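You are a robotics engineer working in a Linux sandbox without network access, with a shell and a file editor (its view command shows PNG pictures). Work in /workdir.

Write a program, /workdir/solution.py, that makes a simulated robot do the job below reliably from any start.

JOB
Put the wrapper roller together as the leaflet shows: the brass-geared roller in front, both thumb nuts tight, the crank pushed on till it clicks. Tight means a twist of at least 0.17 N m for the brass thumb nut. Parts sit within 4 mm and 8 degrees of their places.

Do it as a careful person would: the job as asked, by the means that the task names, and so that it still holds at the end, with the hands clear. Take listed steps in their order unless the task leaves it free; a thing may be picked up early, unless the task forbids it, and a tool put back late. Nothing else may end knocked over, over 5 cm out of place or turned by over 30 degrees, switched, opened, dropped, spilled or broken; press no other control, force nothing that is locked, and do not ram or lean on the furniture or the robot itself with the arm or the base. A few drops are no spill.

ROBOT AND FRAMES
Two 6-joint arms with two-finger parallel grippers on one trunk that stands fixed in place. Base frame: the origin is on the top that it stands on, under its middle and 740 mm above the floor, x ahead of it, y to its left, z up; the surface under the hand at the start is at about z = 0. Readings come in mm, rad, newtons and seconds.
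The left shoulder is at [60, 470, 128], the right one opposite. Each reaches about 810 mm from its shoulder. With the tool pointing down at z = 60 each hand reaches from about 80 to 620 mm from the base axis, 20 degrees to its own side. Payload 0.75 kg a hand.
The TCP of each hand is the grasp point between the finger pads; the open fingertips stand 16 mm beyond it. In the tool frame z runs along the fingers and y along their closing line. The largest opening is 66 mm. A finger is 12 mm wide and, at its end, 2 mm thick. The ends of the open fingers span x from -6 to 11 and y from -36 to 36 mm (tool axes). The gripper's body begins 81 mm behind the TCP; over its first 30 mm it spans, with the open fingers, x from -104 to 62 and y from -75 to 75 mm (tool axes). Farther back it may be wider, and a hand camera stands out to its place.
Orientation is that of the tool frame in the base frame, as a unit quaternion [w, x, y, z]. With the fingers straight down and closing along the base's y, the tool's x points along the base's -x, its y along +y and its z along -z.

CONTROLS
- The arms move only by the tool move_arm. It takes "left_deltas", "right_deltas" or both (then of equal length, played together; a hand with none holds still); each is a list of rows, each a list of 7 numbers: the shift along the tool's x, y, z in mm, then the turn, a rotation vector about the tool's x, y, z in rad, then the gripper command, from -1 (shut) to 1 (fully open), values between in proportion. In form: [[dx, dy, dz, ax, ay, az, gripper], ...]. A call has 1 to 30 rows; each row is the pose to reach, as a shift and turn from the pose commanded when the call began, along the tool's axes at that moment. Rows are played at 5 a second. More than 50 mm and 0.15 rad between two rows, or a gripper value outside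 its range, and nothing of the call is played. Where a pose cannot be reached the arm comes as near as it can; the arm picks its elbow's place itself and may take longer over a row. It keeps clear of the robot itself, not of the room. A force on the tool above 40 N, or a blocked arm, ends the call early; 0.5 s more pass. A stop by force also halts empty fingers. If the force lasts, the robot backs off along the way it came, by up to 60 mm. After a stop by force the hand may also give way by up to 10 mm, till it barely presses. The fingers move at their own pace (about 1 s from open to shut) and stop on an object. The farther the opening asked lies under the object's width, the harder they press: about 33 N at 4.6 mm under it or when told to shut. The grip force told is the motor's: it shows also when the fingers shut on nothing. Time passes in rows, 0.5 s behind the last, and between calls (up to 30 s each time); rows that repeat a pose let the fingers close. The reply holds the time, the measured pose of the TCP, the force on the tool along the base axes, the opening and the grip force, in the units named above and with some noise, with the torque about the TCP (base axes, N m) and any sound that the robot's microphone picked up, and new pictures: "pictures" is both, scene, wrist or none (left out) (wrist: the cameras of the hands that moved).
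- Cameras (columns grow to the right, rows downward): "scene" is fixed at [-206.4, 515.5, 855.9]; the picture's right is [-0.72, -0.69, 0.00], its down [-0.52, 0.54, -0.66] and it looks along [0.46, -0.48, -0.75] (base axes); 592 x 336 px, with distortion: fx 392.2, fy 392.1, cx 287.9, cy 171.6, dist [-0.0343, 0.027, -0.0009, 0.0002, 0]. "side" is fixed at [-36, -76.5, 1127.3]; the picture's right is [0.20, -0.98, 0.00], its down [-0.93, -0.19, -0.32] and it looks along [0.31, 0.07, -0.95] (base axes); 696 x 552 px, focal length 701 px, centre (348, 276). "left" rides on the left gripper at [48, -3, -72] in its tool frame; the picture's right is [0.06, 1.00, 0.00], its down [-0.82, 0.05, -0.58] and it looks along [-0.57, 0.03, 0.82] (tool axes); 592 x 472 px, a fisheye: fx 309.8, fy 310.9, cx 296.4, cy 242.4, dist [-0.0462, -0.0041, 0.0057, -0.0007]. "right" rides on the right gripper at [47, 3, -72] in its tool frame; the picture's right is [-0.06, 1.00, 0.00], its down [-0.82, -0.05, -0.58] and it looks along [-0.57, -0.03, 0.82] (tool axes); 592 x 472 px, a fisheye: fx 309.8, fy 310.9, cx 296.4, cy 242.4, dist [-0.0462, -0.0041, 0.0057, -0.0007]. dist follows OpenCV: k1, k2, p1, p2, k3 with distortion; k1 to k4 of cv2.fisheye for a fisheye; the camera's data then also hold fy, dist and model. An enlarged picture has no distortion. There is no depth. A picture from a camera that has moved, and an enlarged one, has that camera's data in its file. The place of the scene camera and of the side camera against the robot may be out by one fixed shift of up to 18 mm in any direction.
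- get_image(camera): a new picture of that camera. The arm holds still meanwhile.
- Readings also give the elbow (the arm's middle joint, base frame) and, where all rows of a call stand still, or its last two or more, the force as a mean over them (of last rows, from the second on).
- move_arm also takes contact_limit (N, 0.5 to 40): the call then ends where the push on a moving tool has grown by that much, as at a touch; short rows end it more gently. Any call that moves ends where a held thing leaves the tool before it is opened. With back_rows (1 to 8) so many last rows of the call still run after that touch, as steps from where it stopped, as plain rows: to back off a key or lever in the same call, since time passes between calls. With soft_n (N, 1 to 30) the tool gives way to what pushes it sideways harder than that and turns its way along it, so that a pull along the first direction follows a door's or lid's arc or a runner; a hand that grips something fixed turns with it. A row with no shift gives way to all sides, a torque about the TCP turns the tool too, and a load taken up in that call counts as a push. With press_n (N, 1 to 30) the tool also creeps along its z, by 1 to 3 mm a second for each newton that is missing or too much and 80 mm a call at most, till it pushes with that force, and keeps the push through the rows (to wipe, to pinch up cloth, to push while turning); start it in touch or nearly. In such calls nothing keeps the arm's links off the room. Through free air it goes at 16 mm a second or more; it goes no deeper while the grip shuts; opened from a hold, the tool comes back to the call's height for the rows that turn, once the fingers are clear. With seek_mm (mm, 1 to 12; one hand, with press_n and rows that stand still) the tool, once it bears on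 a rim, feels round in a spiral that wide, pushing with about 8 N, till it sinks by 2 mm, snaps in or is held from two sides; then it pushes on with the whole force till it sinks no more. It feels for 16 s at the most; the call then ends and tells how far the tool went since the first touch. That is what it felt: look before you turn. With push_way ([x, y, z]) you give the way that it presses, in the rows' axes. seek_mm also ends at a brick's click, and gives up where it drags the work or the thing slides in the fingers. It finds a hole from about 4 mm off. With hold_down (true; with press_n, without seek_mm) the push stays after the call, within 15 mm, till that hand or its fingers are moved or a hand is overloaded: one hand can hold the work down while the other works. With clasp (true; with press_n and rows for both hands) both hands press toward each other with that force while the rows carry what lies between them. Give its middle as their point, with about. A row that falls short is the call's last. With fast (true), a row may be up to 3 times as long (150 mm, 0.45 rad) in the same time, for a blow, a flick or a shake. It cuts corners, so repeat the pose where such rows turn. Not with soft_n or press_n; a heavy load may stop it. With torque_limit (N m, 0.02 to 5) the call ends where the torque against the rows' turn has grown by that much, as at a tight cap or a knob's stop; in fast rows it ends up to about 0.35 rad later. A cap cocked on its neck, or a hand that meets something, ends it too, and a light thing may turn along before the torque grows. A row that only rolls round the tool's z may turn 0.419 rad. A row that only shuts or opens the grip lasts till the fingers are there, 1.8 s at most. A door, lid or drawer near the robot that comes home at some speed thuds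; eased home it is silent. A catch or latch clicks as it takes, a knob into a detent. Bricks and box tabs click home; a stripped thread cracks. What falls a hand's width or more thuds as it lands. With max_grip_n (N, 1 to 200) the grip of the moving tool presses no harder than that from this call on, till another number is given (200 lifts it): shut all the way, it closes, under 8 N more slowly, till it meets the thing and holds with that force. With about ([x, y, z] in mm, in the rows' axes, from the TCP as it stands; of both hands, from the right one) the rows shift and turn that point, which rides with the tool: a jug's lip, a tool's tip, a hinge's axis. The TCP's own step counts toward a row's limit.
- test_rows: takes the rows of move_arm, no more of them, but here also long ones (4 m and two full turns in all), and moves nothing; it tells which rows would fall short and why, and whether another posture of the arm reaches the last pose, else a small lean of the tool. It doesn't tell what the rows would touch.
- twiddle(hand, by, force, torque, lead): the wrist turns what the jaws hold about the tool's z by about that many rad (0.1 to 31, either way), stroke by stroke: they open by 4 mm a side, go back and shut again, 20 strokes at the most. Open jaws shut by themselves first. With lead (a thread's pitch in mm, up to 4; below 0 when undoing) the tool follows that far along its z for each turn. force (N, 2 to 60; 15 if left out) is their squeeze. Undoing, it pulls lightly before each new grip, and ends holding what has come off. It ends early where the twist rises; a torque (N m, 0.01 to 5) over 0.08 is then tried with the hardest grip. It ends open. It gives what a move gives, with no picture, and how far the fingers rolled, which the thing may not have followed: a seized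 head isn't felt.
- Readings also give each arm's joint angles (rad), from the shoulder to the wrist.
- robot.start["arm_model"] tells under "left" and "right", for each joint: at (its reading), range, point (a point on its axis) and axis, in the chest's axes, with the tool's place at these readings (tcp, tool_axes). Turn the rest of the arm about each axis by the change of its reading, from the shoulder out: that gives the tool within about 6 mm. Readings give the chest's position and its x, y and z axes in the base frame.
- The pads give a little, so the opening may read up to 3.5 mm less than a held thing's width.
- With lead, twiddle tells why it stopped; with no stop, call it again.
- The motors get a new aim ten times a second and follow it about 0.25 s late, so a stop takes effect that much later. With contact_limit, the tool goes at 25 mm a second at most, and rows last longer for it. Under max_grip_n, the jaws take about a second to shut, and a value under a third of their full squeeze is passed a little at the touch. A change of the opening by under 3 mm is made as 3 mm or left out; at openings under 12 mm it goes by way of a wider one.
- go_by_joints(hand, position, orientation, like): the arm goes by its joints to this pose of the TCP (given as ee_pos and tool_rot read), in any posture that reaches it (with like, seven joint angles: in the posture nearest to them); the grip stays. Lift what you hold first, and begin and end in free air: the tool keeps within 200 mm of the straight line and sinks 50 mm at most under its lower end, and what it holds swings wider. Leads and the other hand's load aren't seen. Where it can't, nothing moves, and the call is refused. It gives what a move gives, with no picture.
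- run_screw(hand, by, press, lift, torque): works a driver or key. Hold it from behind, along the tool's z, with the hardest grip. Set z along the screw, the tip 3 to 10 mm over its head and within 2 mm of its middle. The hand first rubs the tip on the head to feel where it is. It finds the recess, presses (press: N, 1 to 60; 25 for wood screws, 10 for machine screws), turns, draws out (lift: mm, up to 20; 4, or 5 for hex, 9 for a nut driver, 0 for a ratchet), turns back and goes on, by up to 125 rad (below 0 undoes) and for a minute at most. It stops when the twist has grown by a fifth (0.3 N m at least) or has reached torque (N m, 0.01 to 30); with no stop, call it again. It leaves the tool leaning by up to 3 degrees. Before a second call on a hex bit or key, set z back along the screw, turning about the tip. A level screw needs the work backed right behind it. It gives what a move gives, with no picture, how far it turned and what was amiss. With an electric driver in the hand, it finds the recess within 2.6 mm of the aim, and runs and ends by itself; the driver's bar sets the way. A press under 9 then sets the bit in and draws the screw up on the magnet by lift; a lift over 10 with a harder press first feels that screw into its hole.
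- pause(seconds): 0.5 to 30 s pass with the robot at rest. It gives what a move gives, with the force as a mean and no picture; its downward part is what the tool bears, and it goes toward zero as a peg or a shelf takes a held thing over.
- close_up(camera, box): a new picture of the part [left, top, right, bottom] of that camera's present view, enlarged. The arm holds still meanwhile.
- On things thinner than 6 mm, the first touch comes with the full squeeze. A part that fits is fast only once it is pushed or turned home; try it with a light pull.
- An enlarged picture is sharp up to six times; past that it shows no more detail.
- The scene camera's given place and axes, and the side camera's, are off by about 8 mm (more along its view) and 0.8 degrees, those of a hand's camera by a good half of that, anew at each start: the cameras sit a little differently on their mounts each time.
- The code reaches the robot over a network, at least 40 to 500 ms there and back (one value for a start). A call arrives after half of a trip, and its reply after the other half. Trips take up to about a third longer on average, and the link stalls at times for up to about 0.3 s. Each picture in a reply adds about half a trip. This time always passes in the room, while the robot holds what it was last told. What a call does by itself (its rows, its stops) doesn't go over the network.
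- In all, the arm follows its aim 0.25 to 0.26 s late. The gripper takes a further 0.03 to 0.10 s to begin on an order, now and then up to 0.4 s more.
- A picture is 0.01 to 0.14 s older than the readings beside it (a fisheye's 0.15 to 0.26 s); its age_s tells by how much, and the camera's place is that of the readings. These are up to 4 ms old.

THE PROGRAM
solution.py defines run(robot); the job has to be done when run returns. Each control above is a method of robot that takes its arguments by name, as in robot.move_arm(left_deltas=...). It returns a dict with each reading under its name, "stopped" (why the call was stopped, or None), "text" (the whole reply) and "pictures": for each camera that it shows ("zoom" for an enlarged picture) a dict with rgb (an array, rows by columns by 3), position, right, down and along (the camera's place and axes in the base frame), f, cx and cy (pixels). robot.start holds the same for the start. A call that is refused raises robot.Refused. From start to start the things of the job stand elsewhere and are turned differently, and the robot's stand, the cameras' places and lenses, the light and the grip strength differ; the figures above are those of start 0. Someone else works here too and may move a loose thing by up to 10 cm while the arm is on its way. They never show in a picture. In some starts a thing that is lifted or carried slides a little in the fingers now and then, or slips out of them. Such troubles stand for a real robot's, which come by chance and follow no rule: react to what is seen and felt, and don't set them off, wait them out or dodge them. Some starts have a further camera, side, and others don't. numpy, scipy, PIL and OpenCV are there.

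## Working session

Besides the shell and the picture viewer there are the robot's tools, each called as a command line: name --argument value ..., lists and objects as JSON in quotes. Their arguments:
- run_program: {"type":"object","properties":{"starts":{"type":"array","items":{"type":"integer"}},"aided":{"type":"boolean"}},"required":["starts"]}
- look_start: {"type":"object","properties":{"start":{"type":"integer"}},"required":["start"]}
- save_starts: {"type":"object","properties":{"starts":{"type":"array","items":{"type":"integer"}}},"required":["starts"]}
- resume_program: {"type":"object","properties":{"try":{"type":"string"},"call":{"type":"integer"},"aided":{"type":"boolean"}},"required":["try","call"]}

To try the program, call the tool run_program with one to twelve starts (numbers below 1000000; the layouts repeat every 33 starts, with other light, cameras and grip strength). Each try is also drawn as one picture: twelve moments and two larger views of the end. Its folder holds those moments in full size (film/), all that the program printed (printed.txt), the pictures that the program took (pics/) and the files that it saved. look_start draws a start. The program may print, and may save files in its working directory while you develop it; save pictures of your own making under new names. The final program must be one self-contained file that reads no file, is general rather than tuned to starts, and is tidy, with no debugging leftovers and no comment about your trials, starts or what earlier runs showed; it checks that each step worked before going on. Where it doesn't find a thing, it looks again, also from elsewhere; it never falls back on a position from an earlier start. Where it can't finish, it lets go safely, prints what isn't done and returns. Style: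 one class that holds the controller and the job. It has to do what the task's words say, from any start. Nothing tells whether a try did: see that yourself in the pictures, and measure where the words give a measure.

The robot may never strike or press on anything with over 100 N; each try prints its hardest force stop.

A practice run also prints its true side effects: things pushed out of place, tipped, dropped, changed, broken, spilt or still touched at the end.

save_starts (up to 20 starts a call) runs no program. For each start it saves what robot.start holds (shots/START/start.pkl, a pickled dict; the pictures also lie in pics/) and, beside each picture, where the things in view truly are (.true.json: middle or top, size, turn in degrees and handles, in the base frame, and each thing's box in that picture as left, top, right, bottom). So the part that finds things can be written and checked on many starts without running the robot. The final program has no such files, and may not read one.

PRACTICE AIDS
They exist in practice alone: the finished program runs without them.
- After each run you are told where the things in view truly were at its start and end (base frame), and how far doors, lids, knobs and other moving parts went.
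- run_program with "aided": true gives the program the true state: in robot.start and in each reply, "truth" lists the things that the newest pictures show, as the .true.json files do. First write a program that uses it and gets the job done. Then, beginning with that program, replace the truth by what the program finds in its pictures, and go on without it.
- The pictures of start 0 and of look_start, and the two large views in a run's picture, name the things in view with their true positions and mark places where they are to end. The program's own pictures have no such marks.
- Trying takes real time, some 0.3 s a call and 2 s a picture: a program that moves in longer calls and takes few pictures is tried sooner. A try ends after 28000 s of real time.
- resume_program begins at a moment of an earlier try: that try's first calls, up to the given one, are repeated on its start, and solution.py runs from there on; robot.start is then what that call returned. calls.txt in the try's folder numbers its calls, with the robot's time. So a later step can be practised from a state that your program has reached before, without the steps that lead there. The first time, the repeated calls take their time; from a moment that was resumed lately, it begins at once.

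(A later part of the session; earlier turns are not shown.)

```bash
cd /workdir && cat src/a_geometry.py src/b_parts.py
```

```text
import functools
import itertools
from types import SimpleNamespace

import cv2
import numpy as np
from scipy.linalg import block_diag
from scipy.optimize import linprog
from scipy.spatial import ConvexHull
from scipy.spatial.transform import Rotation

# ---------------------------------------------------------------- poses (4 x 4, mm and rad)

X, Y, Z = np.eye(3)
DEG = np.pi / 180


def unit(v):
    v = np.asarray(v, float)
    return v / (np.linalg.norm(v, axis=-1, keepdims=True) + 1e-12)


def turn(vector):
    return cv2.Rodrigues(np.asarray(vector, float))[0]


def turn_of(matrix):
    return Rotation.from_matrix(matrix).as_rotvec()


def pose(place=(0, 0, 0), axes=np.eye(3)):
    m = np.eye(4)
    m[:3, :3], m[:3, 3] = axes, place
    return m


def inverse(m):
    return pose(-m[:3, :3].T @ m[:3, 3], m[:3, :3].T)


def apply(m, points):
    return np.asarray(points, float) @ m[:3, :3].T + m[:3, 3]


def moved(m, shift):
    return pose(m[:3, 3] + shift, m[:3, :3])


def step(twist):
    return pose(twist[:3], turn(twist[3:]))


def twist_of(m):
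    return np.r_[m[:3, 3], turn_of(m[:3, :3])]


def adjoint(m):
    axes = m[:3, :3]
    return np.block([[axes, np.cross(m[:3, 3], axes.T).T], [np.zeros((3, 3)), axes]])


def spread(mm, degrees):
    """Covariance of a pose from its standard deviations along and about its own axes."""
    return np.diag(np.r_[np.ones(3) * mm, np.ones(3) * degrees * DEG] ** 2)


# ---------------------------------------------------------------- shapes: unions of convex solids

def box(xs, ys, zs):
    return np.array(list(itertools.product(xs, ys, zs)), float)


def prism(profile, ys):
    """A convex (x, z) profile drawn out along y."""
    return np.array([(x, y, z) for x, z in profile for y in ys], float)


def ring(axis, at, radius, centre=(0, 0, 0), sides=32):
    angle = np.arange(sides) * 2 * np.pi / sides
    points = np.c_[np.full(sides, at), radius * np.cos(angle), radius * np.sin(angle)]
    return np.roll(points, axis, axis=1) + centre


def barrel(axis, profile, centre=(0, 0, 0), sides=32):
    """A convex solid of revolution from (place along the axis, radius) pairs."""
    return np.vstack([ring(axis, at, radius, centre, sides) for at, radius in profile])


def rounded(x, y, radius, z):
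    """Corners of a level rectangle with rounded corners."""
    angle = np.concatenate([np.linspace(k, k + 1, 5) for k in range(4)]) * np.pi / 2
    centres = np.repeat([(1, 1), (-1, 1), (-1, -1), (1, -1)], 5, axis=0) * (x - radius, y - radius)
    return np.c_[centres + radius * np.c_[np.cos(angle), np.sin(angle)], np.full(20, z)]


def depth_in(form, points):
    """How deep each point lies in the shape; below zero outside."""
    heights = points @ form.planes[:, :3].T + form.planes[:, 3]
    return -np.maximum.reduceat(heights, form.starts, axis=1).min(axis=1)


def shape(solids, marks=(), colour=None, pitch=1.5):
    """Planes for hiding and collision, and points along the visible edges for fitting.

    marks are (closed loop, face normal) pairs for the rims of holes."""
    planes, edges, corners = [], [], []
    for points in solids:
        hull, first = ConvexHull(points), sum(map(len, corners))
        normals = hull.equations[:, :3]
        planes.append(np.unique(hull.equations.round(5), axis=0))
        corners.append(points)
        for face, k in np.ndindex(hull.neighbors.shape):
            other = hull.neighbors[face, k]
            if other > face and normals[face] @ normals[other] < 0.9999:
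                edges.append((*(np.delete(hull.simplices[face], k) + first), normals[face], normals[other]))
    solid_corners = np.vstack(corners)
    for loop, normal in marks:
        first = sum(map(len, corners))
        corners.append(loop)
        edges += [(first + k, first + (k + 1) % len(loop), normal, normal) for k in range(len(loop))]
    form = SimpleNamespace(planes=np.vstack(planes), starts=np.cumsum([0] + [len(p) for p in planes[:-1]]),
                           corners=solid_corners, low=solid_corners.min(axis=0), high=solid_corners.max(axis=0),
                           solids=solids, colour=colour, vertices=np.vstack(corners))
    tail, head, one, two = (np.array(column) for column in zip(*edges))
    span = form.vertices[head] - form.vertices[tail]
    length = np.linalg.norm(span, axis=1)
    count = np.maximum(1, np.round(length / pitch)).astype(int)
    edge = np.repeat(np.arange(len(count)), count)
    share = np.concatenate([(np.arange(n) + 0.5) / n for n in count])
    points = form.vertices[tail[edge]] + span[edge] * share[:, None]
    one, two = one[edge].astype(float), two[edge].astype(float)
    cosine = np.sum(one * two, axis=1, keepdims=True)
    into_one, into_two = unit(one * cosine - two), unit(two * cosine - one)
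    hidden_one = depth_in(form, points + 0.3 * into_one + 0.05 * one) > 0
    hidden_two = depth_in(form, points + 0.3 * into_two + 0.05 * two) > 0
    bare = np.where(hidden_one[:, None], two, one)
    beyond = points - 0.3 * np.where(hidden_one[:, None], into_two, into_one)
    joint = hidden_one | hidden_two
    crease = depth_in(form, beyond + 0.1 * bare) > 0
    keep = ~joint | (crease & ~(hidden_one & hidden_two))
    form.smooth = ((cosine[:, 0] > 0.93) & (cosine[:, 0] < 0.99999))[keep]
    form.worth = np.where(form.smooth & (length[edge] > 100)[keep], 0.25, 1)
    form.one = np.where(joint[:, None], bare, one)[keep]
    form.two = np.where(joint[:, None], bare, two)[keep]
    form.points, form.along, form.length = points[keep], unit(span)[edge][keep], (length / count)[edge][keep]
    form.rank = np.arange(keep.sum()) * 0.618034 % 1
    form.probes = np.vstack([solid_corners, form.points[form.rank * 4 < form.length]])
    form.centre, form.radius = (form.low + form.high) / 2, np.linalg.norm(form.high - form.low) / 2
    form.link = (tail[edge][keep], head[edge][keep], share[keep])  # DEV
    return form


def first_hit(form, origin, rays):
    """Distance along each unit ray to where it enters the shape; infinite for a miss."""
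    with np.errstate(divide='ignore', invalid='ignore'):
        a, b = (form.low - origin) / rays, (form.high - origin) / rays
        near = np.minimum(a, b).max(axis=1) < np.maximum(a, b).min(axis=1)
        slope = (rays[near] @ form.planes[:, :3].T).astype(np.float32)
        reach = (-(form.planes[:, :3] @ origin + form.planes[:, 3] + 0.04)).astype(np.float32) / slope
    enter = np.maximum.reduceat(np.where(slope < 0, reach, -np.inf), form.starts, axis=1)
    leave = np.minimum.reduceat(np.where(slope >= 0, reach, np.inf), form.starts, axis=1)
    distance = np.full(len(rays), np.inf)
    distance[near] = np.where((enter < leave) & (enter > 0), enter, np.inf).min(axis=1, initial=np.inf)
    return distance



def clearance(bodies, others, enough=20.0):
    """The least gap between two lists of (shape, pose) pairs, counted up to enough; below zero where they overlap."""
    least = enough
    if not others:
        return least
    places = np.array([there for _, there in others])
    lows, highs = np.array([other.low for other, _ in others]), np.array([other.high for other, _ in others])
    for form, place in bodies:
        centres = np.einsum('ni,nij->nj', apply(place, form.centre) - places[:, :3, 3], places[:, :3, :3])
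        gaps = np.linalg.norm(centres - np.clip(centres, lows, highs), axis=1) - form.radius
        for k in np.flatnonzero(gaps < least):
            other, seen = others[k][0], inverse(places[k]) @ place
            for source, solid, shift in ((form, other, seen), (other, form, inverse(seen))):
                points = apply(shift, source.probes)
                points = points[np.all((points > solid.low - least) & (points < solid.high + least), axis=1)]
                if len(points):
                    least = min(least, -depth_in(solid, points).max())
            if least < -8:
                return least
    return least


def lowest(form, place):
    return apply(place, form.corners)[:, 2].min()


# ---------------------------------------------------------------- the frame, the board and the hand (mm)

BOARD_TOP, FRAME_FLOOR, CHEEK_TOP, STUD_TOP = 8.0, 20.0, 123.0, 146.0
STUD_Y, THREAD, ROLLER_X, ROLLER_Z, BAR_X, HUB_LENGTH = 90.0, 5.9, 15.6, 98.0, 38.1, 27.0
FINGER_TIP, PAD_X, WIDEST = 16.0, 3.5, 66.0
BOTH = (1, -1)


def frame_solids():
    solids = [box((-65, 65), (-110, 138), (10, FRAME_FLOOR)), box((-49, 49), (129, 134.3), (FRAME_FLOOR, 35.7))]
    for s in BOTH:
        ys = (s * 78.1, s * 102.1)
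        solids.append(prism([(-60, FRAME_FLOOR), (60, FRAME_FLOOR), (52.1, 90), (-52.1, 90)], ys))
        for a, b in ((-52.1, -42.7), (-33.5, -21.1), (-10.2, 10.2), (21.1, 33.5), (42.7, 52.1)):
            solids.append(prism([(a, 90), (b, 90), (b, CHEEK_TOP - 3.3), (b - 1.8, CHEEK_TOP), (a + 1.8, CHEEK_TOP),
                                 (a, CHEEK_TOP - 3.3)], ys))
        solids += [box((t * 10.2, t * 21.1), ys, (90, 93)) for t in BOTH]
        solids.append(box((s * 52, s * 56.5), (-50, 50), (FRAME_FLOOR, 24.5)))
        solids.append(box((s * 43.2, s * 47.8), (102.1, 130), (FRAME_FLOOR, 32.3)))
    return solids


def holder_solids():
    """The pairs of low posts on the board that keep bars and rollers."""
    rows = [(x, -290, 70, 5, 22) for x in (55, 100)] + [(x, 285, 50, 16, 18) for x in (5, 75)]
    return [box((x + s * near, x + s * (near + 6)), (y + t * apart - 6, y + t * apart + 6), (BOARD_TOP, top))
            for x, y, apart, near, top in rows for s in BOTH for t in BOTH]


def finger_solids(side):
    """The tapering end of a finger, then the rest of it."""
    neck = box((-19.5, 19), (5.05, 24.8), (-36,))
    solids = [np.vstack([box((-1.4, 8.6), (0.05, 1.8), (FINGER_TIP,)), neck]),
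              barrel(1, [(5, 13), (27.5, 13)], (16, 0, -47), 12),
              np.vstack([neck, box((-28, 20), (6.5, 28.5), (-60,)), box((-20, 20), (7.5, 28.5), (-80,))])]
    return [solid * (1, side, 1) for solid in solids]


def finger_place(side, gap):
    return pose((0, side * gap / 2, 0))


FRAME = shape(frame_solids(), colour='red')
STUDS = shape([barrel(2, [(CHEEK_TOP, 3), (STUD_TOP, 3)], (0, s * STUD_Y, 0), 20) for s in BOTH])
BOARD = shape([box((-185, 125), (-420, 420), (0, BOARD_TOP))], colour='green', pitch=3)
HOLDERS = shape(holder_solids(), pitch=4)
LEAFLET = shape([prism([(123, 0), (330, 0), (240, 270), (205, 270)], (-230, 290))], pitch=15)
FINGER_ENDS = {side: shape(finger_solids(side)[:1], colour='dark', pitch=0.7) for side in BOTH}
FINGER_ROOTS = {side: shape(finger_solids(side)[1:], pitch=4) for side in BOTH}
RAIL = shape([box((-20, 20), (-75, 75), (-108, -79))], pitch=8)
PALM = shape([*RAIL.solids, box((40, 64), (-25, 25), (-95, -70)),
              box((0, 62), (-25, 25), (-115, -85)), prism([(0, -146), (-106, -146), (-106, -82), (-85, -84), (-55, -90), (0, -90)], (-24, 24)),
              box((-35, 35), (-35, 35), (-225, -100))], pitch=8)


def hand_bodies(tool, gap):
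    fingers = [(forms[side], tool @ finger_place(side, gap)) for forms in (FINGER_ENDS, FINGER_ROOTS) for side in BOTH]
    return fingers + [(PALM, tool)]


# ---------------------------------------------------------------- the parts, each in the axes it has when assembled

INTERIM = 5  # from this cost on, a hold only serves to lay a part down anew
HALF_TURNS = [pose(axes=turn(axis * np.pi)) for axis in (0 * Z, Z, X, Y)]


def grasps(point, closing, toward, depth, width, leans, cost=0.0):
    """Tool poses on a part: the fingertips go depth beyond point, leaning by so many degrees about the closing line."""
    found = []
    for lean, side in itertools.product(leans, BOTH):
        z, y = turn(unit(closing) * lean * DEG) @ unit(toward), side * unit(closing)
        x = np.cross(y, z)
        tip = point + unit(toward) * (depth - 5 * abs(np.sin(lean * DEG)))
        found.append(SimpleNamespace(tool=pose(tip - FINGER_TIP * z - PAD_X * x, np.c_[x, y, z]), width=width,
                                     cost=cost + abs(lean) / 40))
    return found


def fan(most, stride=15):
    return np.arange(-most, most + 1, stride)


def turns_about(axis, degrees):
    return [pose(axes=turn(axis * angle * DEG)) for angle in degrees]


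def kind(name, form, holds, seats, alike, tumbles, route, slack, **particulars):
    """A sort of part.

    alike are the turns that leave it as it was, tumbles are those by which it may come to rest, on its feet.
    It comes to a seat by way of the offsets in route, within slack mm of them, turned by one of turns and then by
    poise, and may be let go up to drop mm short of it; swing is the cost of a radian of that turn. It counts as seated
    within leeway mm. spin is the axis of a round one, tints are the colours of its solids, twins the turns after which
    it looks the same from above."""
    holds = [SimpleNamespace(tool=flip @ hold.tool, width=hold.width, cost=hold.cost) for hold in holds for flip in alike]
    rests = [pose(axes=turn(np.asarray(tumble) * DEG)) for tumble in tumbles]
    usual = dict(feet=form.probes, turns=alike, poise=pose(), drop=0, swing=0, leeway=3.4, spin=None,
                 tints=[form.colour] * len(form.solids), twins=[pose()])
    return SimpleNamespace(name=name, form=form, bulk=shape([form.corners], pitch=3), holds=holds, alike=alike,
                           rests=[moved(rest, -Z * lowest(form, rest)) for rest in rests], seats=[pose(seat) for seat in seats],
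                           route=np.array(route, float), slack=slack, **{**usual, **particulars})


def pan_kind():
    form = shape([np.vstack([rounded(49.5, 75.5, 7, 19.3), rounded(48.5, 74.5, 7, 0)])])
    holds = [hold for y in (0, 15, -15, 30, -30) for hold in grasps((49, y, 20), X, -Z, 14, 2, fan(30, 10), abs(y) / 30)]
    return kind('pan', form, holds, [(0, 0, FRAME_FLOOR + 0.7)], HALF_TURNS[:2], [0 * X], [(-112, 0, 40), 15 * Z], 1.3, drop=6,
                tints=['pale'])


def bar_kind():
    form = shape([box((-4, 4), (-102, 102), (-15, 15))], colour='pale')
    holds = [hold for y in (0, 20, -20, 40, -40) for hold in grasps((0, y, 15), X, -Z, 19, 8, fan(45), abs(y) / 60)]
    holds += [hold for y in (0, 25, -25, 55, -55, 90, -90) for hold in grasps((4, y, 0), Z, -X, 6.5, 30, fan(30), 1 + abs(y) / 40)]
    return kind('bar', form, holds, [(BAR_X, -1.2, 105), (-BAR_X, -1.2, 105)], HALF_TURNS, [0 * X, 90 * Y], [40 * Z], 1.0,
                drop=15, leeway=2.5)


def roller_kind(name, end, x, gear_colour):
    form = shape([barrel(1, [(-75.5, 14), (-74.5, 15), (74.5, 15), (75.5, 14)]), barrel(1, [(end, 5), (-75.5, 5)], sides=24),
                  barrel(1, [(75.5, 5), (106, 5)], sides=24), barrel(1, [(106, 16), (115, 16)])])
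    holds = [hold for y in (5, 20, -10) for hold in grasps((0, y, 0), X, -Z, 5.5, 30, fan(40, 10), abs(y - 5) / 30)]
    return kind(name, form, holds, [(x, 0, ROLLER_Z)], HALF_TURNS[:1], [0 * X], [40 * Z], 1.2, drop=27,
                turns=turns_about(Y, fan(30)), spin=Y, tints=['pale', None, None, gear_colour],
                feet=barrel(1, [(-75, 16.7), (75, 16.7)]))


def block_kind():
    legs = [prism([(s * 10.9, 19.2), (s * 20.5, 19.2), (s * 20.5, 1.5), (s * 18.5, 0), (s * 12.9, 0), (s * 10.9, 1.5)],
                  (-10, 10)) for s in BOTH]
    form = shape([box((-46, 46), (-10, 10), (19.2, 29))] + legs, [(ring(2, 29, 3.7, sides=16), Z)], 'blue')
    holds = [hold for x in (0, 15, -15) for hold in grasps((x, 0, 29), Y, -Z, 9, 20, fan(30), abs(x) / 60)]
    holds += [hold for x in (34, -34) for hold in grasps((x, 10, 24.1), Z, -Y, 13, 10, fan(45), 1)]
    holds += [hold for lean in (40, 50) for hold in grasps((0, 0, 9), X, turn(X * lean * DEG) @ Z, 4, 41, [0], INTERIM)]
    return kind('block', form, holds, [(0, s * STUD_Y, CHEEK_TOP - 18.6) for s in BOTH], HALF_TURNS[:2],
                [0 * X, 90 * X, 180 * X], [31 * Z], 0.7, drop=12)


def nut_kind():
    form = shape([barrel(2, [(5, 11.6), (18, 11.6)]), barrel(2, [(0, 7.6), (5, 7.6)])],
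                 [(ring(2, 18, 3.1, sides=16), Z)], pitch=1)
    holds = [SimpleNamespace(tool=pose(11 * Z, turn(X * np.pi) @ turn(Y * lean * DEG)) @ pose(-9 * Z), width=23, cost=abs(lean) / 8)
             for lean in (0, 4, -4, 8, -8, 13, -13)]
    holds += [hold for lean in (40, 50, 90, 130, 140)
              for hold in grasps((0, 0, 11.5), Y, turn(Y * lean * DEG) @ -Z, 4.5, 23, [0], 3 if lean < 60 else INTERIM)]
    return kind('nut', form, holds, [(0, s * STUD_Y, CHEEK_TOP + 10.2 + THREAD) for s in BOTH],
                turns_about(Z, range(0, 360, 30)), [0 * X, 90 * X, 180 * X], [14 * Z], 0.6, drop=3, spin=Z,
                tints=['yellow', 'yellow'])


def guard_kind():
    form = shape([box((-42, 42), (10, 12), (0, 100)), box((-40, 40), (-12, 10), (98, 100))]
                 + [box((s * 40, s * 42), (-12, 10), (0, 100)) for s in BOTH], colour='pale')
    holds = [hold for x in (38, -38) for hold in grasps((x, 0, 100), Y, -Z, 10, 24, fan(45))]
    holds += [hold for s in BOTH for hold in grasps((s * 41, -12, 50), X, Y, 16, 2, fan(60), 2)]
    return kind('guard', form, holds, [(0, 115.5, FRAME_FLOOR)], HALF_TURNS[:1], [0 * X, -90 * X, 90 * X, 90 * Y, -90 * Y],
                [(0, 18, 40), (0, 0.3, 23)], 0.9, drop=12, poise=pose(axes=turn(-3.5 * DEG * X)), twins=HALF_TURNS[:2])


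def hopper_kind():
    solids = []
    for s in BOTH:
        solids += [box((-47, 47), (s * 73.3, s * 76.5), (8.6, 44)), box((s * 44, s * 47), (-73, 73), (0, 10)),
                   prism([(s * 14.3, 8.6), (s * 17.8, 8.6), (s * 47, 42.4), (s * 43.2, 42.4)], (-73.3, 73.3))]
    slope = unit((29, 0, 33.8))
    holds = [hold for y in (0, 20, -20)
             for hold in grasps((45.1, y, 42.4), np.cross(slope, Y), -slope, 20, 3, fan(45), abs(y) / 40)]
    return kind('hopper', shape(solids, colour='yellow'), holds, [(0, 0, 111.4)], HALF_TURNS[:2], [0 * X],
                [48 * Z, 18 * Z], 1.2)


def crank_kind():
    form = shape([barrel(1, [(-HUB_LENGTH, 11), (0, 11)]), box((-6.5, 6.5), (-26.7, -22.5), (-61.5, -8)),
                  barrel(1, [(-85, 9), (-84, 10), (-27.7, 10), (-26.7, 9)], (0, 0, -57))])
    lever = [(shape(form.solids[1:2], pitch=0.7), pose())]
    holds = [hold for s in BOTH for y in (-6, -7.5) for hold in grasps((0, y, 0), Z, s * X, 6.5, 22, (15 * s, 20 * s, 25 * s))
             if clearance(hand_bodies(hold.tool, 30), lever) > 1]
    holds += [hold for lean in (40, -40, 50, -50, 60, -60)
              for hold in grasps((0, -62, -57), Z, turn(Z * lean * DEG) @ Y, 4, 20, [0], INTERIM)]
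    holds += grasps((0, -85, -57), X, Y, 25, 20, fan(24, 24), INTERIM)
    return kind('crank', form, holds, [(-ROLLER_X, -104, ROLLER_Z)], HALF_TURNS[:1], [-90 * Y, 90 * Y, -66 * X], [-26 * Y], 0.7,
                turns=turns_about(Y, fan(90)), swing=2, spin=Y, tints=['pale', None, 'grey'])


PAN, BAR, BLOCK, NUT, GUARD, HOPPER, CRANK = (make() for make in (pan_kind, bar_kind, block_kind, nut_kind, guard_kind,
                                                                  hopper_kind, crank_kind))
IDLER, DRIVE = roller_kind('idler', -101.5, ROLLER_X, 'grey'), roller_kind('drive roller', -123.5, -ROLLER_X, 'yellow')
STAND = kind('frame', FRAME, [], [], HALF_TURNS[:1], [0 * X], [], 0)
LEAFLET_ORDER = (PAN, BAR, IDLER, DRIVE, BLOCK, NUT, GUARD, HOPPER, CRANK)
SEARCH_ORDER = (HOPPER, BLOCK, DRIVE, IDLER, NUT, CRANK, PAN, GUARD, BAR)
```

```bash
cd /workdir && cat src/g_handle.py | head -260
```

```text
    # ------------------------------------------------------------ watching a part

    def refit(self, views, thing, starts, doubt, **options):
        refit(views, thing, [self.frame] + [other for other in self.things if other is not thing], starts, doubt, **options)

    def sort_out_bar(self, views, bar, expected, span=120):
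        """Only its ends tell where a bar is lengthwise: it is slid to where they show best, near an expected pose."""
        place, found = bar.pose @ pose(Y * (inverse(bar.pose) @ expected)[1, 3]), []
        for shift in range(-24, 25, 3):
            self.refit(views, bar, [place @ pose(Y * shift)], spread((0.3, 1.5, 0.3), 0.1), reaches=(4, 3), spacing=2)
            found.append((bar.ends - abs(shift) / span, bar.pose))
        self.refit(views, bar, [max(found, key=lambda one: one[0])[1]], spread(0.3, 0.1), reaches=(3,), spacing=2)
        self.log('  ends', bar.ends, (inverse(expected) @ bar.pose)[1, 3])  # DEV
        return found  # DEV

    def inspect(self, thing, arms):
        """Looks at a part that isn't in a hand; False if it isn't about where it was thought to be."""
        views, before = self.look(*arms), thing.pose
        self.study(views, learn=False)
        means, doubt = self.expected(thing)
        self.refit(views, thing, [moved(mean, 6 * way) for way in (0 * X, X, -X, Y, -Y) for mean in means], doubt)
        if thing.sort is NUT:
            self.sort_out_nut(views, thing)
        if thing.sort is BAR:
            self.sort_out_bar(views, thing, before)
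        means, doubt = self.expected(thing)
        self.refit(views, thing, means, doubt, reaches=(5, 3))
        self.study(views, [thing], [belief(thing, thing.pose, doubt)], (5, 3))
        if thing.support < 0.5:
            thing.pose = before
        return thing.support >= 0.5

    def check_hold(self, arm, watched=False):
        """Looks how the part sits in the fingers and where the hand is, with the other hand too if that watches."""
        views = self.look(arm, self.other(arm)) if watched else self.look(arm)
        hand, thing, to_part = views[0].carrier, arm.held, adjoint(inverse(arm.hold))
        self.check_grip(arm)
        doubt = to_part @ HOLD_DOUBT @ to_part.T
        thing.pose = hand.pose @ arm.hold
        self.study(views, learn=False)
        self.refit(views, thing, [hand.pose @ step(slide) @ arm.hold for slide in SLIDES], doubt)
        if thing.sort is BAR:
            self.sort_out_bar(views, thing, hand.pose @ arm.hold)
        self.study(views, [thing], [belief(thing, arm.hold, doubt, hand)], (5, 3))
        self.log('  hold', twist_of(inverse(hand.pose) @ thing.pose @ inverse(arm.hold)), arm.gap, 'at', inverse(self.frame.pose) @ thing.pose @ pose(thing.form.centre), self.true(thing.sort.name) if watched else '')  # DEV
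        if thing.support > 0.4:
            arm.hold = inverse(hand.pose) @ thing.pose

    def post_lookout(self, arm, tools):
        """Sends the other hand to where it best sees the held part at the last of these poses; False if there is no place."""
        partner, form, place = self.other(arm), arm.held.form, tools[-1] @ arm.hold
        busy = [body for tool in tools for body in self.bodies(arm, tool, WIDEST) + link_bodies(arm.hand, nearest_readings(arm, tool))]
        screens = [SimpleNamespace(form=one, pose=there) for one, there in self.obstacles() + hand_bodies(tools[-1], arm.gap)]
        part, centre = SimpleNamespace(form=form, pose=place), apply(place, form.centre)
        x, y, _ = centre - SHOULDER[partner.hand]
        scale, options = np.repeat((1, form.radius), 3), []
        partner.opening = WIDEST
        for turned, lean, roll, distance in itertools.product((0, 25, -25, 50, -50), (25, 45, 65), (0, 140, -140), (260, 320, 380)):
            tool = aimed(pointing(np.arctan2(y, x) / DEG + turned, lean, roll), centre, distance)
            q = readings_for(partner, tool)
            if q is None or self.room_for(partner, q, self.obstacles()) < 19:
                continue
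            if clearance(hand_bodies(tool, WIDEST) + link_bodies(partner.hand, q), busy, 45) < 45:
                continue
            view = SimpleNamespace(**{**vars(partner.view), 'carrier': SimpleNamespace(pose=tool),
                                      'blinds': hand_bodies(pose(), WIDEST)[:4]})
            edges = visible_edges(view, part, screens, 5)
            slopes = edge_slopes(edges, part) / scale
            if form.colour == 'pale':
                slopes[np.isinf(hit_distance(view, edges.rays, [self.frame, self.board], blinds=False))] *= 0.15
            doubt = np.trace(np.linalg.inv(slopes[edges.free].T @ slopes[edges.free] + np.eye(6)))
            options.append((doubt + (strain(q) + abs(roll) / 300) / 10, q))
        if options:
            self.log('  lookout', len(options), min(o[0] for o in options))  # DEV
            self.travel(partner, min(options, key=lambda option: option[0])[1])
        return bool(options)

    def forget(self, thing):
        """Strikes a part off what is known; the search for it begins where it last was."""
        self.things = [other for other in self.things if other is not thing]
        self.last_place = apply(thing.pose, thing.form.centre)

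    def look_round(self, arm, point):
        """Two pictures of the table round a point, from different sides, as far as they are in reach."""
        x, y = point - SHOULDER[arm.hand][:2]
        views = [self.overlook(arm, point, np.arctan2(y, x) / DEG + turned) for turned in (-35, 35)]
        return [view for view in views if view]

    def locate(self, sort):
        """Looks for a part of a sort that isn't known: with one hand and then both where it last was, then all over."""
        rounds = [(functools.partial(self.survey, turned), TABLE) for turned in (0, 25, -25)]
        if self.last_place is not None:
            middle, self.last_place = self.last_place[:2], None
            rounds[:0] = [(functools.partial(self.look_round, arm, middle), (middle - 190, middle + 190))
                          for arm in self.arms[::1 if middle[1] > 0 else -1]]
        views, known = [], sum(thing.sort is sort for thing in self.things)
        for take_pictures, bounds in rounds:
            new = take_pictures()
            for view in new:
                self.study([view], reaches=(20, 10, 5, 3))
            views = new + views[:2]
            if new:
                self.take_stock(views, bounds, sort)
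            if sum(thing.sort is sort for thing in self.things) > known:
                return
        raise LookupError(f'no {sort.name} was found')

    # ------------------------------------------------------------ handling a part

    def hover(self, arm, tool, thing):
        """The farthest of some poses behind a tool pose that is in reach and clear."""
        obstacles = self.obstacles([thing])
        for back in (55, 42):
            q = readings_for(arm, tool @ pose(-Z * back))
            if q is not None and self.room_for(arm, q, obstacles) > 8:
                return tool @ pose(-Z * back)
        return tool @ pose(-Z * BACK)

    def take(self, thing):
        """Picks a part up, unless a close look shows it so far off that it needs a new plan."""
        thing.origin = thing.pose
        plan = self.plan(thing, functools.partial(self.choose, thing))
        if plan is None:
            self.forget(thing)
            raise RuntimeError(f'no hand can take the {thing.sort.name}')
        arm, hold = plan.arm, plan.hold
        self.log('PLAN', thing.sort.name, thing.pose, plan.arm.hand, plan.cost, 'open', plan.opening, 'to', plan.leave.target.place, plan.leave.drop, plan.leave.opening)  # DEV
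        self.park(self.other(arm))
        arm.opening = plan.opening
        self.travel(arm, self.reach(arm, self.hover(arm, thing.pose @ hold.tool, thing)))
        if not self.inspect(thing, [arm]):
            self.forget(thing)
            raise RuntimeError(f'the {thing.sort.name} is not where it was')
        self.log('  seen', twist_of(inverse(thing.origin) @ thing.pose))  # DEV
        if apart(thing.origin, thing.pose) > 7:
            return
        tool = thing.pose @ hold.tool
        self.settle(arm, tool @ pose(-Z * 24), tool[:3, 2], 1.3)
        arm.misses.append(tool)
        if self.advance(arm, tool, np.inf, 13, 6) > 4:
            self.forget(thing)
            raise RuntimeError(f'the fingers did not get round the {thing.sort.name}')
        self.log('  at grasp', twist_of(inverse(tool) @ self.tool(arm)))  # DEV
        self.set_fingers(arm, 0)
        self.log('  shut', twist_of(inverse(tool) @ self.tool(arm)), arm.gap)  # DEV
        if abs(arm.gap - hold.width + 1) > 5 or arm.gap < 0.7:
            self.set_fingers(arm, plan.opening)
            self.forget(thing)
            raise RuntimeError(f'the fingers did not shut on the {thing.sort.name}')
        reached = inverse(arm.misses.pop()) @ self.tool(arm)
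        arm.held, arm.grasp, arm.tries, thing.propped, self.clicked = thing, hold, 0, False, False
        arm.hold = inverse(hold.tool @ step(twist_of(reached) * (1, 0, 1, 0, 1, 0)))
        self.line(arm, moved(tool, LIFT * Z), 0.3, learn=0.7)
        self.check_grip(arm)

    @staticmethod
    def check_grip(arm):
        if arm.held and arm.gap < 0.7:
            raise RuntimeError(f'the {arm.held.sort.name} has left the fingers')

    def tool_for(self, arm, target, offset):
        """The tool's pose with the part that it holds at an offset from a target."""
        place = target.place if target.seat is None else self.frame.pose @ target.seat @ arm.held.sort.poise
        return moved(place, offset) @ inverse(arm.hold)

    def align(self, arm, target, offset, way, watched):
        """Brings the held part to an offset from a target, by sight."""
        form = arm.held.form
        for _ in range(3):
            self.check_hold(arm, watched)
            tool, points = self.tool_for(arm, target, offset), apply(arm.hold, 0.7 * box(*zip(form.low, form.high)))
            far = apart(self.tool(arm), tool)
            off = self.settle(arm, tool, way, 2.0 if target.seat is None else arm.held.sort.slack, points)
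            self.log('  align', far, off)  # DEV
            if far < 4:
                break
        if off > 4:
            raise RuntimeError(f'the {arm.held.sort.name} could not be brought in line')

    def advance(self, arm, tool, enough, stride=5.0, lag=7.5, ease=False):
        """Goes on in short steps, keeping what the hand holds on its line, till it is at a pose or stays behind by lag.

        Where it is held up more than enough mm short of there, it feels about sideways; with ease, it backs off for
        that and tries farther out. Tells how far short it ends."""
        start, point = true_tool(arm, arm.goal), apply(arm.hold, arm.held.form.centre) if arm.held else np.zeros(3)
        length, way = np.linalg.norm(tool[:3, 3] - start[:3, 3]), unit(tool[:3, 3] - start[:3, 3])
        sideways, feeling = along_z(tool[:3, 3], way)[:3, :2], list(FEELING)
        gone, trim, aside = 0.0, np.zeros(2), np.zeros(2)
        while True:
            short = (tool[:3, 3] - self.tool(arm)[:3, 3]) @ way
            held_up = short - (length - gone) > lag
            if short < 1 or held_up and (short < enough or not feeling):
                return short
            miss = (apply(self.tool(arm), point) - apply(between(start, tool, min(gone / length, 1)), point)) @ sideways - aside
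            if np.linalg.norm(miss) > 5.5:
                raise RuntimeError(f'the {arm.hand} hand was pushed aside')
            trim = np.clip(trim - 0.5 * miss * (np.linalg.norm(miss) > 0.4), -3, 3)
            if held_up and ease:
                gone, trim, aside = max(length - short - 4, 0), 0 * trim, 1.7 * feeling.pop()
            elif held_up:
                aside = feeling.pop(0)
            else:
                gone += np.clip(short - 0.5, 1.5, stride)
            shift = way * max(gone - length, 0) + sideways @ (trim + aside)
            self.line(arm, moved(between(start, tool, min(gone / length, 1)), shift))
            self.check_grip(arm)
            self.log('    step', length - gone, self.tool(arm)[:3, 3] - true_tool(arm, arm.goal)[:3, 3] + sideways @ (trim + aside), sideways @ trim, self.reply[arm.hand + '_ft_force'])  # DEV

    def release(self, arm, opening, shake=False):
        """Opens the fingers and draws them off the part; with shake, they first nudge it to and fro so that it drops in."""
        thing, tool = arm.held, self.tool(arm)
        if apart(true_tool(arm, arm.goal), tool) > 2.5:
            self.relax(arm)
        thing.pose, arm.held = tool @ arm.hold, None
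        if shake:
            self.set_fingers(arm, arm.grasp.width + 8)
            for shift in (8, -8, 0):
                self.line(arm, moved(tool, shift * self.frame.pose[:3, 0]), 0.3)
                self.log('  nudge', self.tool(arm)[:3, 3] - tool[:3, 3], self.true('pan'))  # DEV
        self.set_fingers(arm, opening)
        self.line(arm, self.hover(arm, tool, thing), 0.3)

    def deliver(self, arm):
        """Takes the held part to its target, lets go of it there and looks how it lies."""
        thing, hold = arm.held, SimpleNamespace(**{**vars(arm.grasp), 'tool': inverse(arm.hold)})
        leave = self.plan(thing, functools.partial(self.delivery, arm, hold), arm.tries < 4)
        if leave is None:
            raise RuntimeError(f'there is no place for the {thing.sort.name}')
        target, way = leave.target, -unit(leave.target.route[-1])
        self.log('DELIVER', thing.sort.name, arm.hand, leave.cost, 'to', target.place, leave.drop, leave.opening)  # DEV
        arm.tries += 1
        tools = [self.tool_for(arm, target, offset) for offset in target.route]
        if apart(self.tool(arm), tools[0]) > 15:
            self.park(self.other(arm))
        self.travel(arm, self.reach(arm, tools[0]))
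        end = self.tool_for(arm, target, -way * leave.drop)
        watched = self.post_lookout(arm, [end, end @ pose(-Z * 55), *tools])
        arm.way_out = list(tools[:1])
        for k, (offset, onward) in enumerate(zip(target.route, [*target.route[1:], 0 * way])):
            if k and self.advance(arm, self.tool_for(arm, target, offset), 4, 8, ease=thing.sort is PAN) > 4:
                raise RuntimeError(f'the {thing.sort.name} was held up on its way')
            self.align(arm, target, offset, unit(onward - offset), watched)
            arm.way_out.insert(0, self.tool(arm))
        enough = np.inf if target.seat is None else max(4, target.drop - leave.drop)
        short = self.advance(arm, self.tool_for(arm, target, -way * (leave.drop or -1)), enough)
        if thing.sort is CRANK and target.seat is not None and short < 10:
            short = self.push(arm, self.tool_for(arm, target, 0 * way), way, 12)
        self.log('  short', short, self.true(thing.sort.name))  # DEV
        if short > enough:
            raise RuntimeError(f'the {thing.sort.name} did not go in')
        arm.way_out = []
        self.frame.covariance = self.frame.covariance + FRAME_DOUBT * (target.seat is not None)
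        self.release(arm, leave.opening, thing.sort is PAN and target.seat is not None)
        self.set_fingers(arm, WIDEST)
        if target.seat is None:
            if not self.inspect(thing, self.arms if watched else [arm]):
                self.forget(thing)
        elif thing.sort is CRANK:
            thing.seat = target.seat
```

```bash
cd /workdir && cat src/g_handle.py | tail -n +261
```

```text
        else:
            self.confirm(thing, target.seat, arm, watched)

    def in_seat(self, thing, seat, arms):
        """Whether pictures show a part in a seat about as well as anywhere near it; leaves it where they show it best."""
        views, sort = self.look(*arms), thing.sort
        self.study(views, learn=False)
        place, way = self.frame.pose @ seat, self.frame.pose[:3, :3] @ unit(sort.route[-1])
        self.refit(views, thing, [moved(place, way * rise) for rise in (0, 6, 12, 20, 28)], spread(3, 4), good=1)
        free, free_pose = thing.support, thing.pose
        self.refit(views, thing, [place], SEAT_DOUBT, reaches=(8, 5, 3))
        self.log('  left at', sort.name, 'free', free, inverse(self.frame.pose) @ free_pose, 'seat', thing.support, thing.count, inverse(self.frame.pose) @ thing.pose, self.true(sort.name))  # DEV
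        if thing.support < free - 0.12 or not seated(sort, place, thing.pose):
            thing.support, thing.pose = free, free_pose
        if sort is BAR:
            self.sort_out_bar(views, thing, place, 400)
        sure = sort is not BAR or thing.ends > 0.35
        self.study(views, [thing], [belief(thing, thing.pose, spread(0.2, 0.1))], (3,))
        return sure and thing.support > 0.5 and seated(sort, place, thing.pose)

    def confirm(self, thing, seat, arm, watched):
        """Looks, if need be from two heights, whether a part that was let go is in its seat, and notes that."""
        arms = [arm, self.other(arm)] if watched else [arm]
        thing.seat = None
        if not self.in_seat(thing, seat, arms):
            self.follow(arm, [self.raised(arm, arm.q, 60)], 0.6)
            if not self.in_seat(thing, seat, arms):
                if thing.support < 0.5:
                    self.forget(thing)
                raise RuntimeError(f'the {thing.sort.name} is not in its seat')
        thing.seat = inverse(self.frame.pose) @ thing.pose

    # ------------------------------------------------------------ the nuts

    def wrench(self, seat):
        """The hand for turning a nut in a seat, and its pose on the frame: as upright as the reach allows, wound back.

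        The fingertips stay well above the block, on which they would catch."""
        middle = apply(self.frame.pose @ seat, 14.5 * Z)
        for lean, arm in itertools.product(range(12), self.arms[::1 if middle[1] > 0 else -1]):
            x, y, _ = middle - SHOULDER[arm.hand]
            tool = pose(middle, pointing(np.arctan2(y, x) / DEG, lean)) @ pose(-9 * Z)
            q = readings_for(arm, tool)
            if q is not None and q[2] > 0.55 and readings_for(arm, tool @ pose(-Z * 15)) is not None:
                q[5] = -SIGN[arm.hand] * WOUND_BACK
                return arm, inverse(self.frame.pose) @ true_tool(arm, q)
        raise RuntimeError('no hand reaches the nut')

    def wind_down(self, arm, hold, rise):
        """Turns a nut that stands so far above its seat in long strokes till it is snug; True once it then stands a short
        stroke with a proof twist."""
        snug, proofs = False, itertools.chain(PROOFS, itertools.repeat(PROOFS[-1]))
        for stroke in range(20):
            tool = moved(self.frame.pose @ hold, Z * max(0.6 * (rise - stroke), 0)) @ pose(axes=turn(Z * 0.12 * (stroke % 3)))
            self.roll(arm, SIGN[arm.hand] * (self.reach(arm, tool)[5] - arm.goal[5]))
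            if stroke and apart(self.tool(arm), tool, 0) > 8:
                return False
            if apart(self.tool(arm), tool) > 2.8:
                self.settle(arm, tool, tool[:3, 2], 1.0, tries=4)
                self.relax(arm)
            self.set_fingers(arm, 0)
            gripped, tight = abs(arm.gap - 22) < 3, False
            if gripped and snug:
                tight, snug = self.roll(arm, 0.6, 0.12, torque_limit=next(proofs)), False
            elif gripped:
                snug = self.roll(arm, STROKE, 0.25, torque_limit=SNUG)
            gripped = abs(arm.gap - 22) < 3 and apart(self.tool(arm), tool, 0) < 8
            self.set_fingers(arm, 38)
            if tight or not gripped:
                return tight
        return False

    def watch_nut(self, nut, seat, arm):
        """Looks how far above a seat a nut stands on its stud; None if the picture doesn't show it there."""
        views, place = self.look(arm), self.frame.pose @ seat
        self.study(views, learn=False)
        starts = [moved(place, Z * rise + shift) for shift in (0 * X, 2 * X, -2 * X, 2 * Y, -2 * Y) for rise in (0, THREAD)]
        self.refit(views, nut, starts, spread((1.5, 1.5, 1), (3, 3, 1)), good=1, reaches=(8, 5, 3))
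        x, y, z = apply(inverse(place) @ nut.pose, 18 * Z) - 18 * Z
        self.log('  nut', nut.support, x, y, z, self.true('nut'))  # DEV
        return float(np.clip(z, 0, THREAD)) if nut.support > 0.45 and np.hypot(x, y) < 5 else None

    def tighten(self, nut):
        """Turns a nut down till it stands the proof twist, and looks whether it is down on the block."""
        stud = min(NUT.seats, key=lambda seat: np.linalg.norm(seat[:3, 3] - nut.seat[:3, 3]))
        seat = moved(stud, -Z * THREAD)
        arm, hold = self.wrench(seat)
        self.park(self.other(arm))
        arm.opening = 46
        self.travel(arm, self.reach(arm, self.frame.pose @ hold @ pose(-Z * 15)))
        self.study(self.look(arm))
        proved = self.wind_down(arm, hold, nut.seat[2, 3] - seat[2, 3])
        self.frame.covariance = self.frame.covariance + FRAME_DOUBT
        self.follow(arm, [self.raised(arm, arm.q, 15), self.raised(arm, arm.q, 50)], 0.4)
        self.set_fingers(arm, WIDEST)
        rise = self.watch_nut(nut, seat, arm)
        if rise is None or proved and rise > 2.5:
            self.follow(arm, [self.raised(arm, arm.q, 40)], 0.6)
            rise = self.watch_nut(nut, seat, arm)
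        if rise is None and not proved:
            self.forget(nut)
            raise RuntimeError('a nut is not on its stud')
        nut.seat, nut.tight = moved(seat, Z * (rise or 0)), proved and (rise or 0) <= 2.5
        nut.pose = self.frame.pose @ nut.seat
        if not nut.tight:
            raise RuntimeError('a nut did not get tight')

    # ------------------------------------------------------------ the crank

    def pusher(self, hub, gap):
        """The tool's pose with the fingertips square on to the end of the crank's hub, so far from it."""
        axes = self.frame.pose[:3, :3]
        tips = pose(apply(hub, -HUB_LENGTH * Y) - gap * axes[:, 1], axes @ pointing(90, 90, 90))
        return tips @ pose((-PAD_X, 0, -FINGER_TIP))

    def watch_crank(self, crank, arm):
        """Looks how the crank hangs on the shaft; it swings down and creeps out a little as long as it is loose."""
        views, seat = self.look(arm), self.frame.pose @ CRANK.seats[0]
        self.study(views, learn=False)
        starts = [seat @ hanging for hanging in HANGING[::-1 if self.clicked else 1]]
        starts += [between(seat, self.frame.pose @ crank.seat, share) for share in (0.25, 0.5, 0.75, 1)]
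        self.refit(views, crank, starts, spread((1.5, 4, 1.5), (5, 12, 4)))
        x, y, z = apply(inverse(seat) @ crank.pose, -10 * Y)
        self.log('  crank', crank.support, inverse(seat) @ crank.pose, self.clicked, self.true('crank'))  # DEV
        if crank.support < 0.5 or np.hypot(x, z) > 6 or y < -29:
            self.forget(crank)
            raise RuntimeError('the crank is not on the shaft')
        crank.seat = inverse(self.frame.pose) @ crank.pose
        self.study(views, [crank], [belief(crank, crank.pose, spread(1, 1))], (3,))

    def press_home(self, crank):
        """Pushes the crank along the shaft with the fingertips till it clicks, and looks whether it stays there."""
        arm, way = self.arms[1], self.frame.pose[:3, 1]
        self.park(self.other(arm))
        arm.opening = 44
        crank.pose = self.frame.pose @ CRANK.seats[0] @ HANGING[0]
        self.travel(arm, self.reach(arm, self.pusher(crank.pose, 25)), 8)
        self.watch_crank(crank, arm)
        if not self.clicked:
            arm.way_out = [self.tool(arm)]
            self.set_fingers(arm, 9)
            self.settle(arm, self.pusher(crank.pose, 8), way, 0.7)
            self.advance(arm, self.pusher(self.frame.pose @ CRANK.seats[0], 3), np.inf, 4, 3)
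            self.push(arm, self.pusher(self.frame.pose @ CRANK.seats[0], 0), way, 36)
            self.frame.covariance = self.frame.covariance + FRAME_DOUBT
            self.line(arm, arm.way_out.pop(), 0.3)
            self.set_fingers(arm, 44)
            self.watch_crank(crank, arm)
        crank.tight = self.clicked and crank.seat[1, 3] > CRANK.seats[0][1, 3] - 5.5
        if not crank.tight:
            self.clicked = False
            raise RuntimeError('the crank did not click home')

    # ------------------------------------------------------------ the job

    def recover(self):
        """After a step that failed: takes note of what has left the fingers and gets the hands into free air."""
        self.frame.covariance = self.frame.covariance + FRAME_DOUBT
        for arm in self.arms:
            if arm.held and arm.gap < 0.7:
                arm.held.pose = self.tool(arm) @ arm.hold
                self.forget(arm.held)
                arm.held = None
            way_out, arm.way_out = arm.way_out, []
            if not way_out and not arm.held and self.room_for(arm, arm.q, self.obstacles()) < 5:
                way_out = [self.tool(arm) @ pose(-Z * BACK)]
            for tool in way_out:
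                if readings_for(arm, tool) is not None:
                    self.line(arm, tool, 0.3)
            for _ in range(5):
                if self.room_for(arm, arm.q, self.obstacles()) < 3:
                    self.follow(arm, [self.raised(arm, arm.q, 25)], 0.3)

    def unfastened(self):
        """The nuts and the crank that are on their studs or shaft but not yet fast there."""
        return [thing for thing in self.things if thing.sort in (NUT, CRANK) and thing.seat is not None and not thing.tight]

    def done(self, sort):
        seats_taken = sum(thing.sort is sort and thing.seat is not None for thing in self.things)
        return seats_taken == len(sort.seats) and not any(thing.sort is sort for thing in self.unfastened())

    def next_step(self, sort):
        arm = next((arm for arm in self.arms if arm.held), None)
        loose = [thing for thing in self.things if thing.sort is sort and thing.seat is None]
        self.mark('step ' + sort.name)  # DEV
        if arm:
            self.deliver(arm)
        elif self.unfastened():
            (self.tighten if sort is NUT else self.press_home)(self.unfastened()[0])
        elif loose and self.last_place is None:
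            self.take(max(loose, key=lambda thing: thing.pose[2, 3] > 60))
        else:
            self.locate(sort)

    def mount(self, sort):
        """Gets all parts of a sort into their seats, going on from however things stand after a mishap."""
        troubles, shaken = [], False
        for _ in range(4 * PATIENCE):
            if self.done(sort) or len(troubles) > PATIENCE:
                break
            try:
                if shaken:
                    shaken = False
                    self.recover()
                    if not any(arm.held for arm in self.arms):
                        self.check_frame()
                self.next_step(sort)
            except RuntimeError as error:
                self.log('TROUBLE', error)  # DEV
                troubles, shaken = troubles + [error], True
        if not self.done(sort):
            raise RuntimeError(troubles[-1] if troubles else f'the {sort.name} did not get to its seat')

    def withdraw(self):
        """Puts down what a hand still holds and takes both hands away from the work."""
        for arm in self.arms * 2:
            try:
                self.recover()
                if arm.held:
                    arm.tries = PATIENCE
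                    self.deliver(arm)
                self.park(arm)
            except RuntimeError as error:
                print('While withdrawing:', error)

    def run(self):
        try:
            for arm in self.arms:
                self.synchronise(arm)
            for arm in self.arms:
                self.park(arm)
            self.get_bearings()
            for sort in LEAFLET_ORDER:
                self.mount(sort)
        except (RuntimeError, LookupError) as error:
            print('Stopped:', error)
        self.withdraw()
        undone = [sort.name for sort in LEAFLET_ORDER if not self.done(sort)]
        print('Not done: ' + ', '.join(undone) if undone else 'The wrapper roller is put together.')


def run(robot):
    WrapperRollerJob(robot).run()
```

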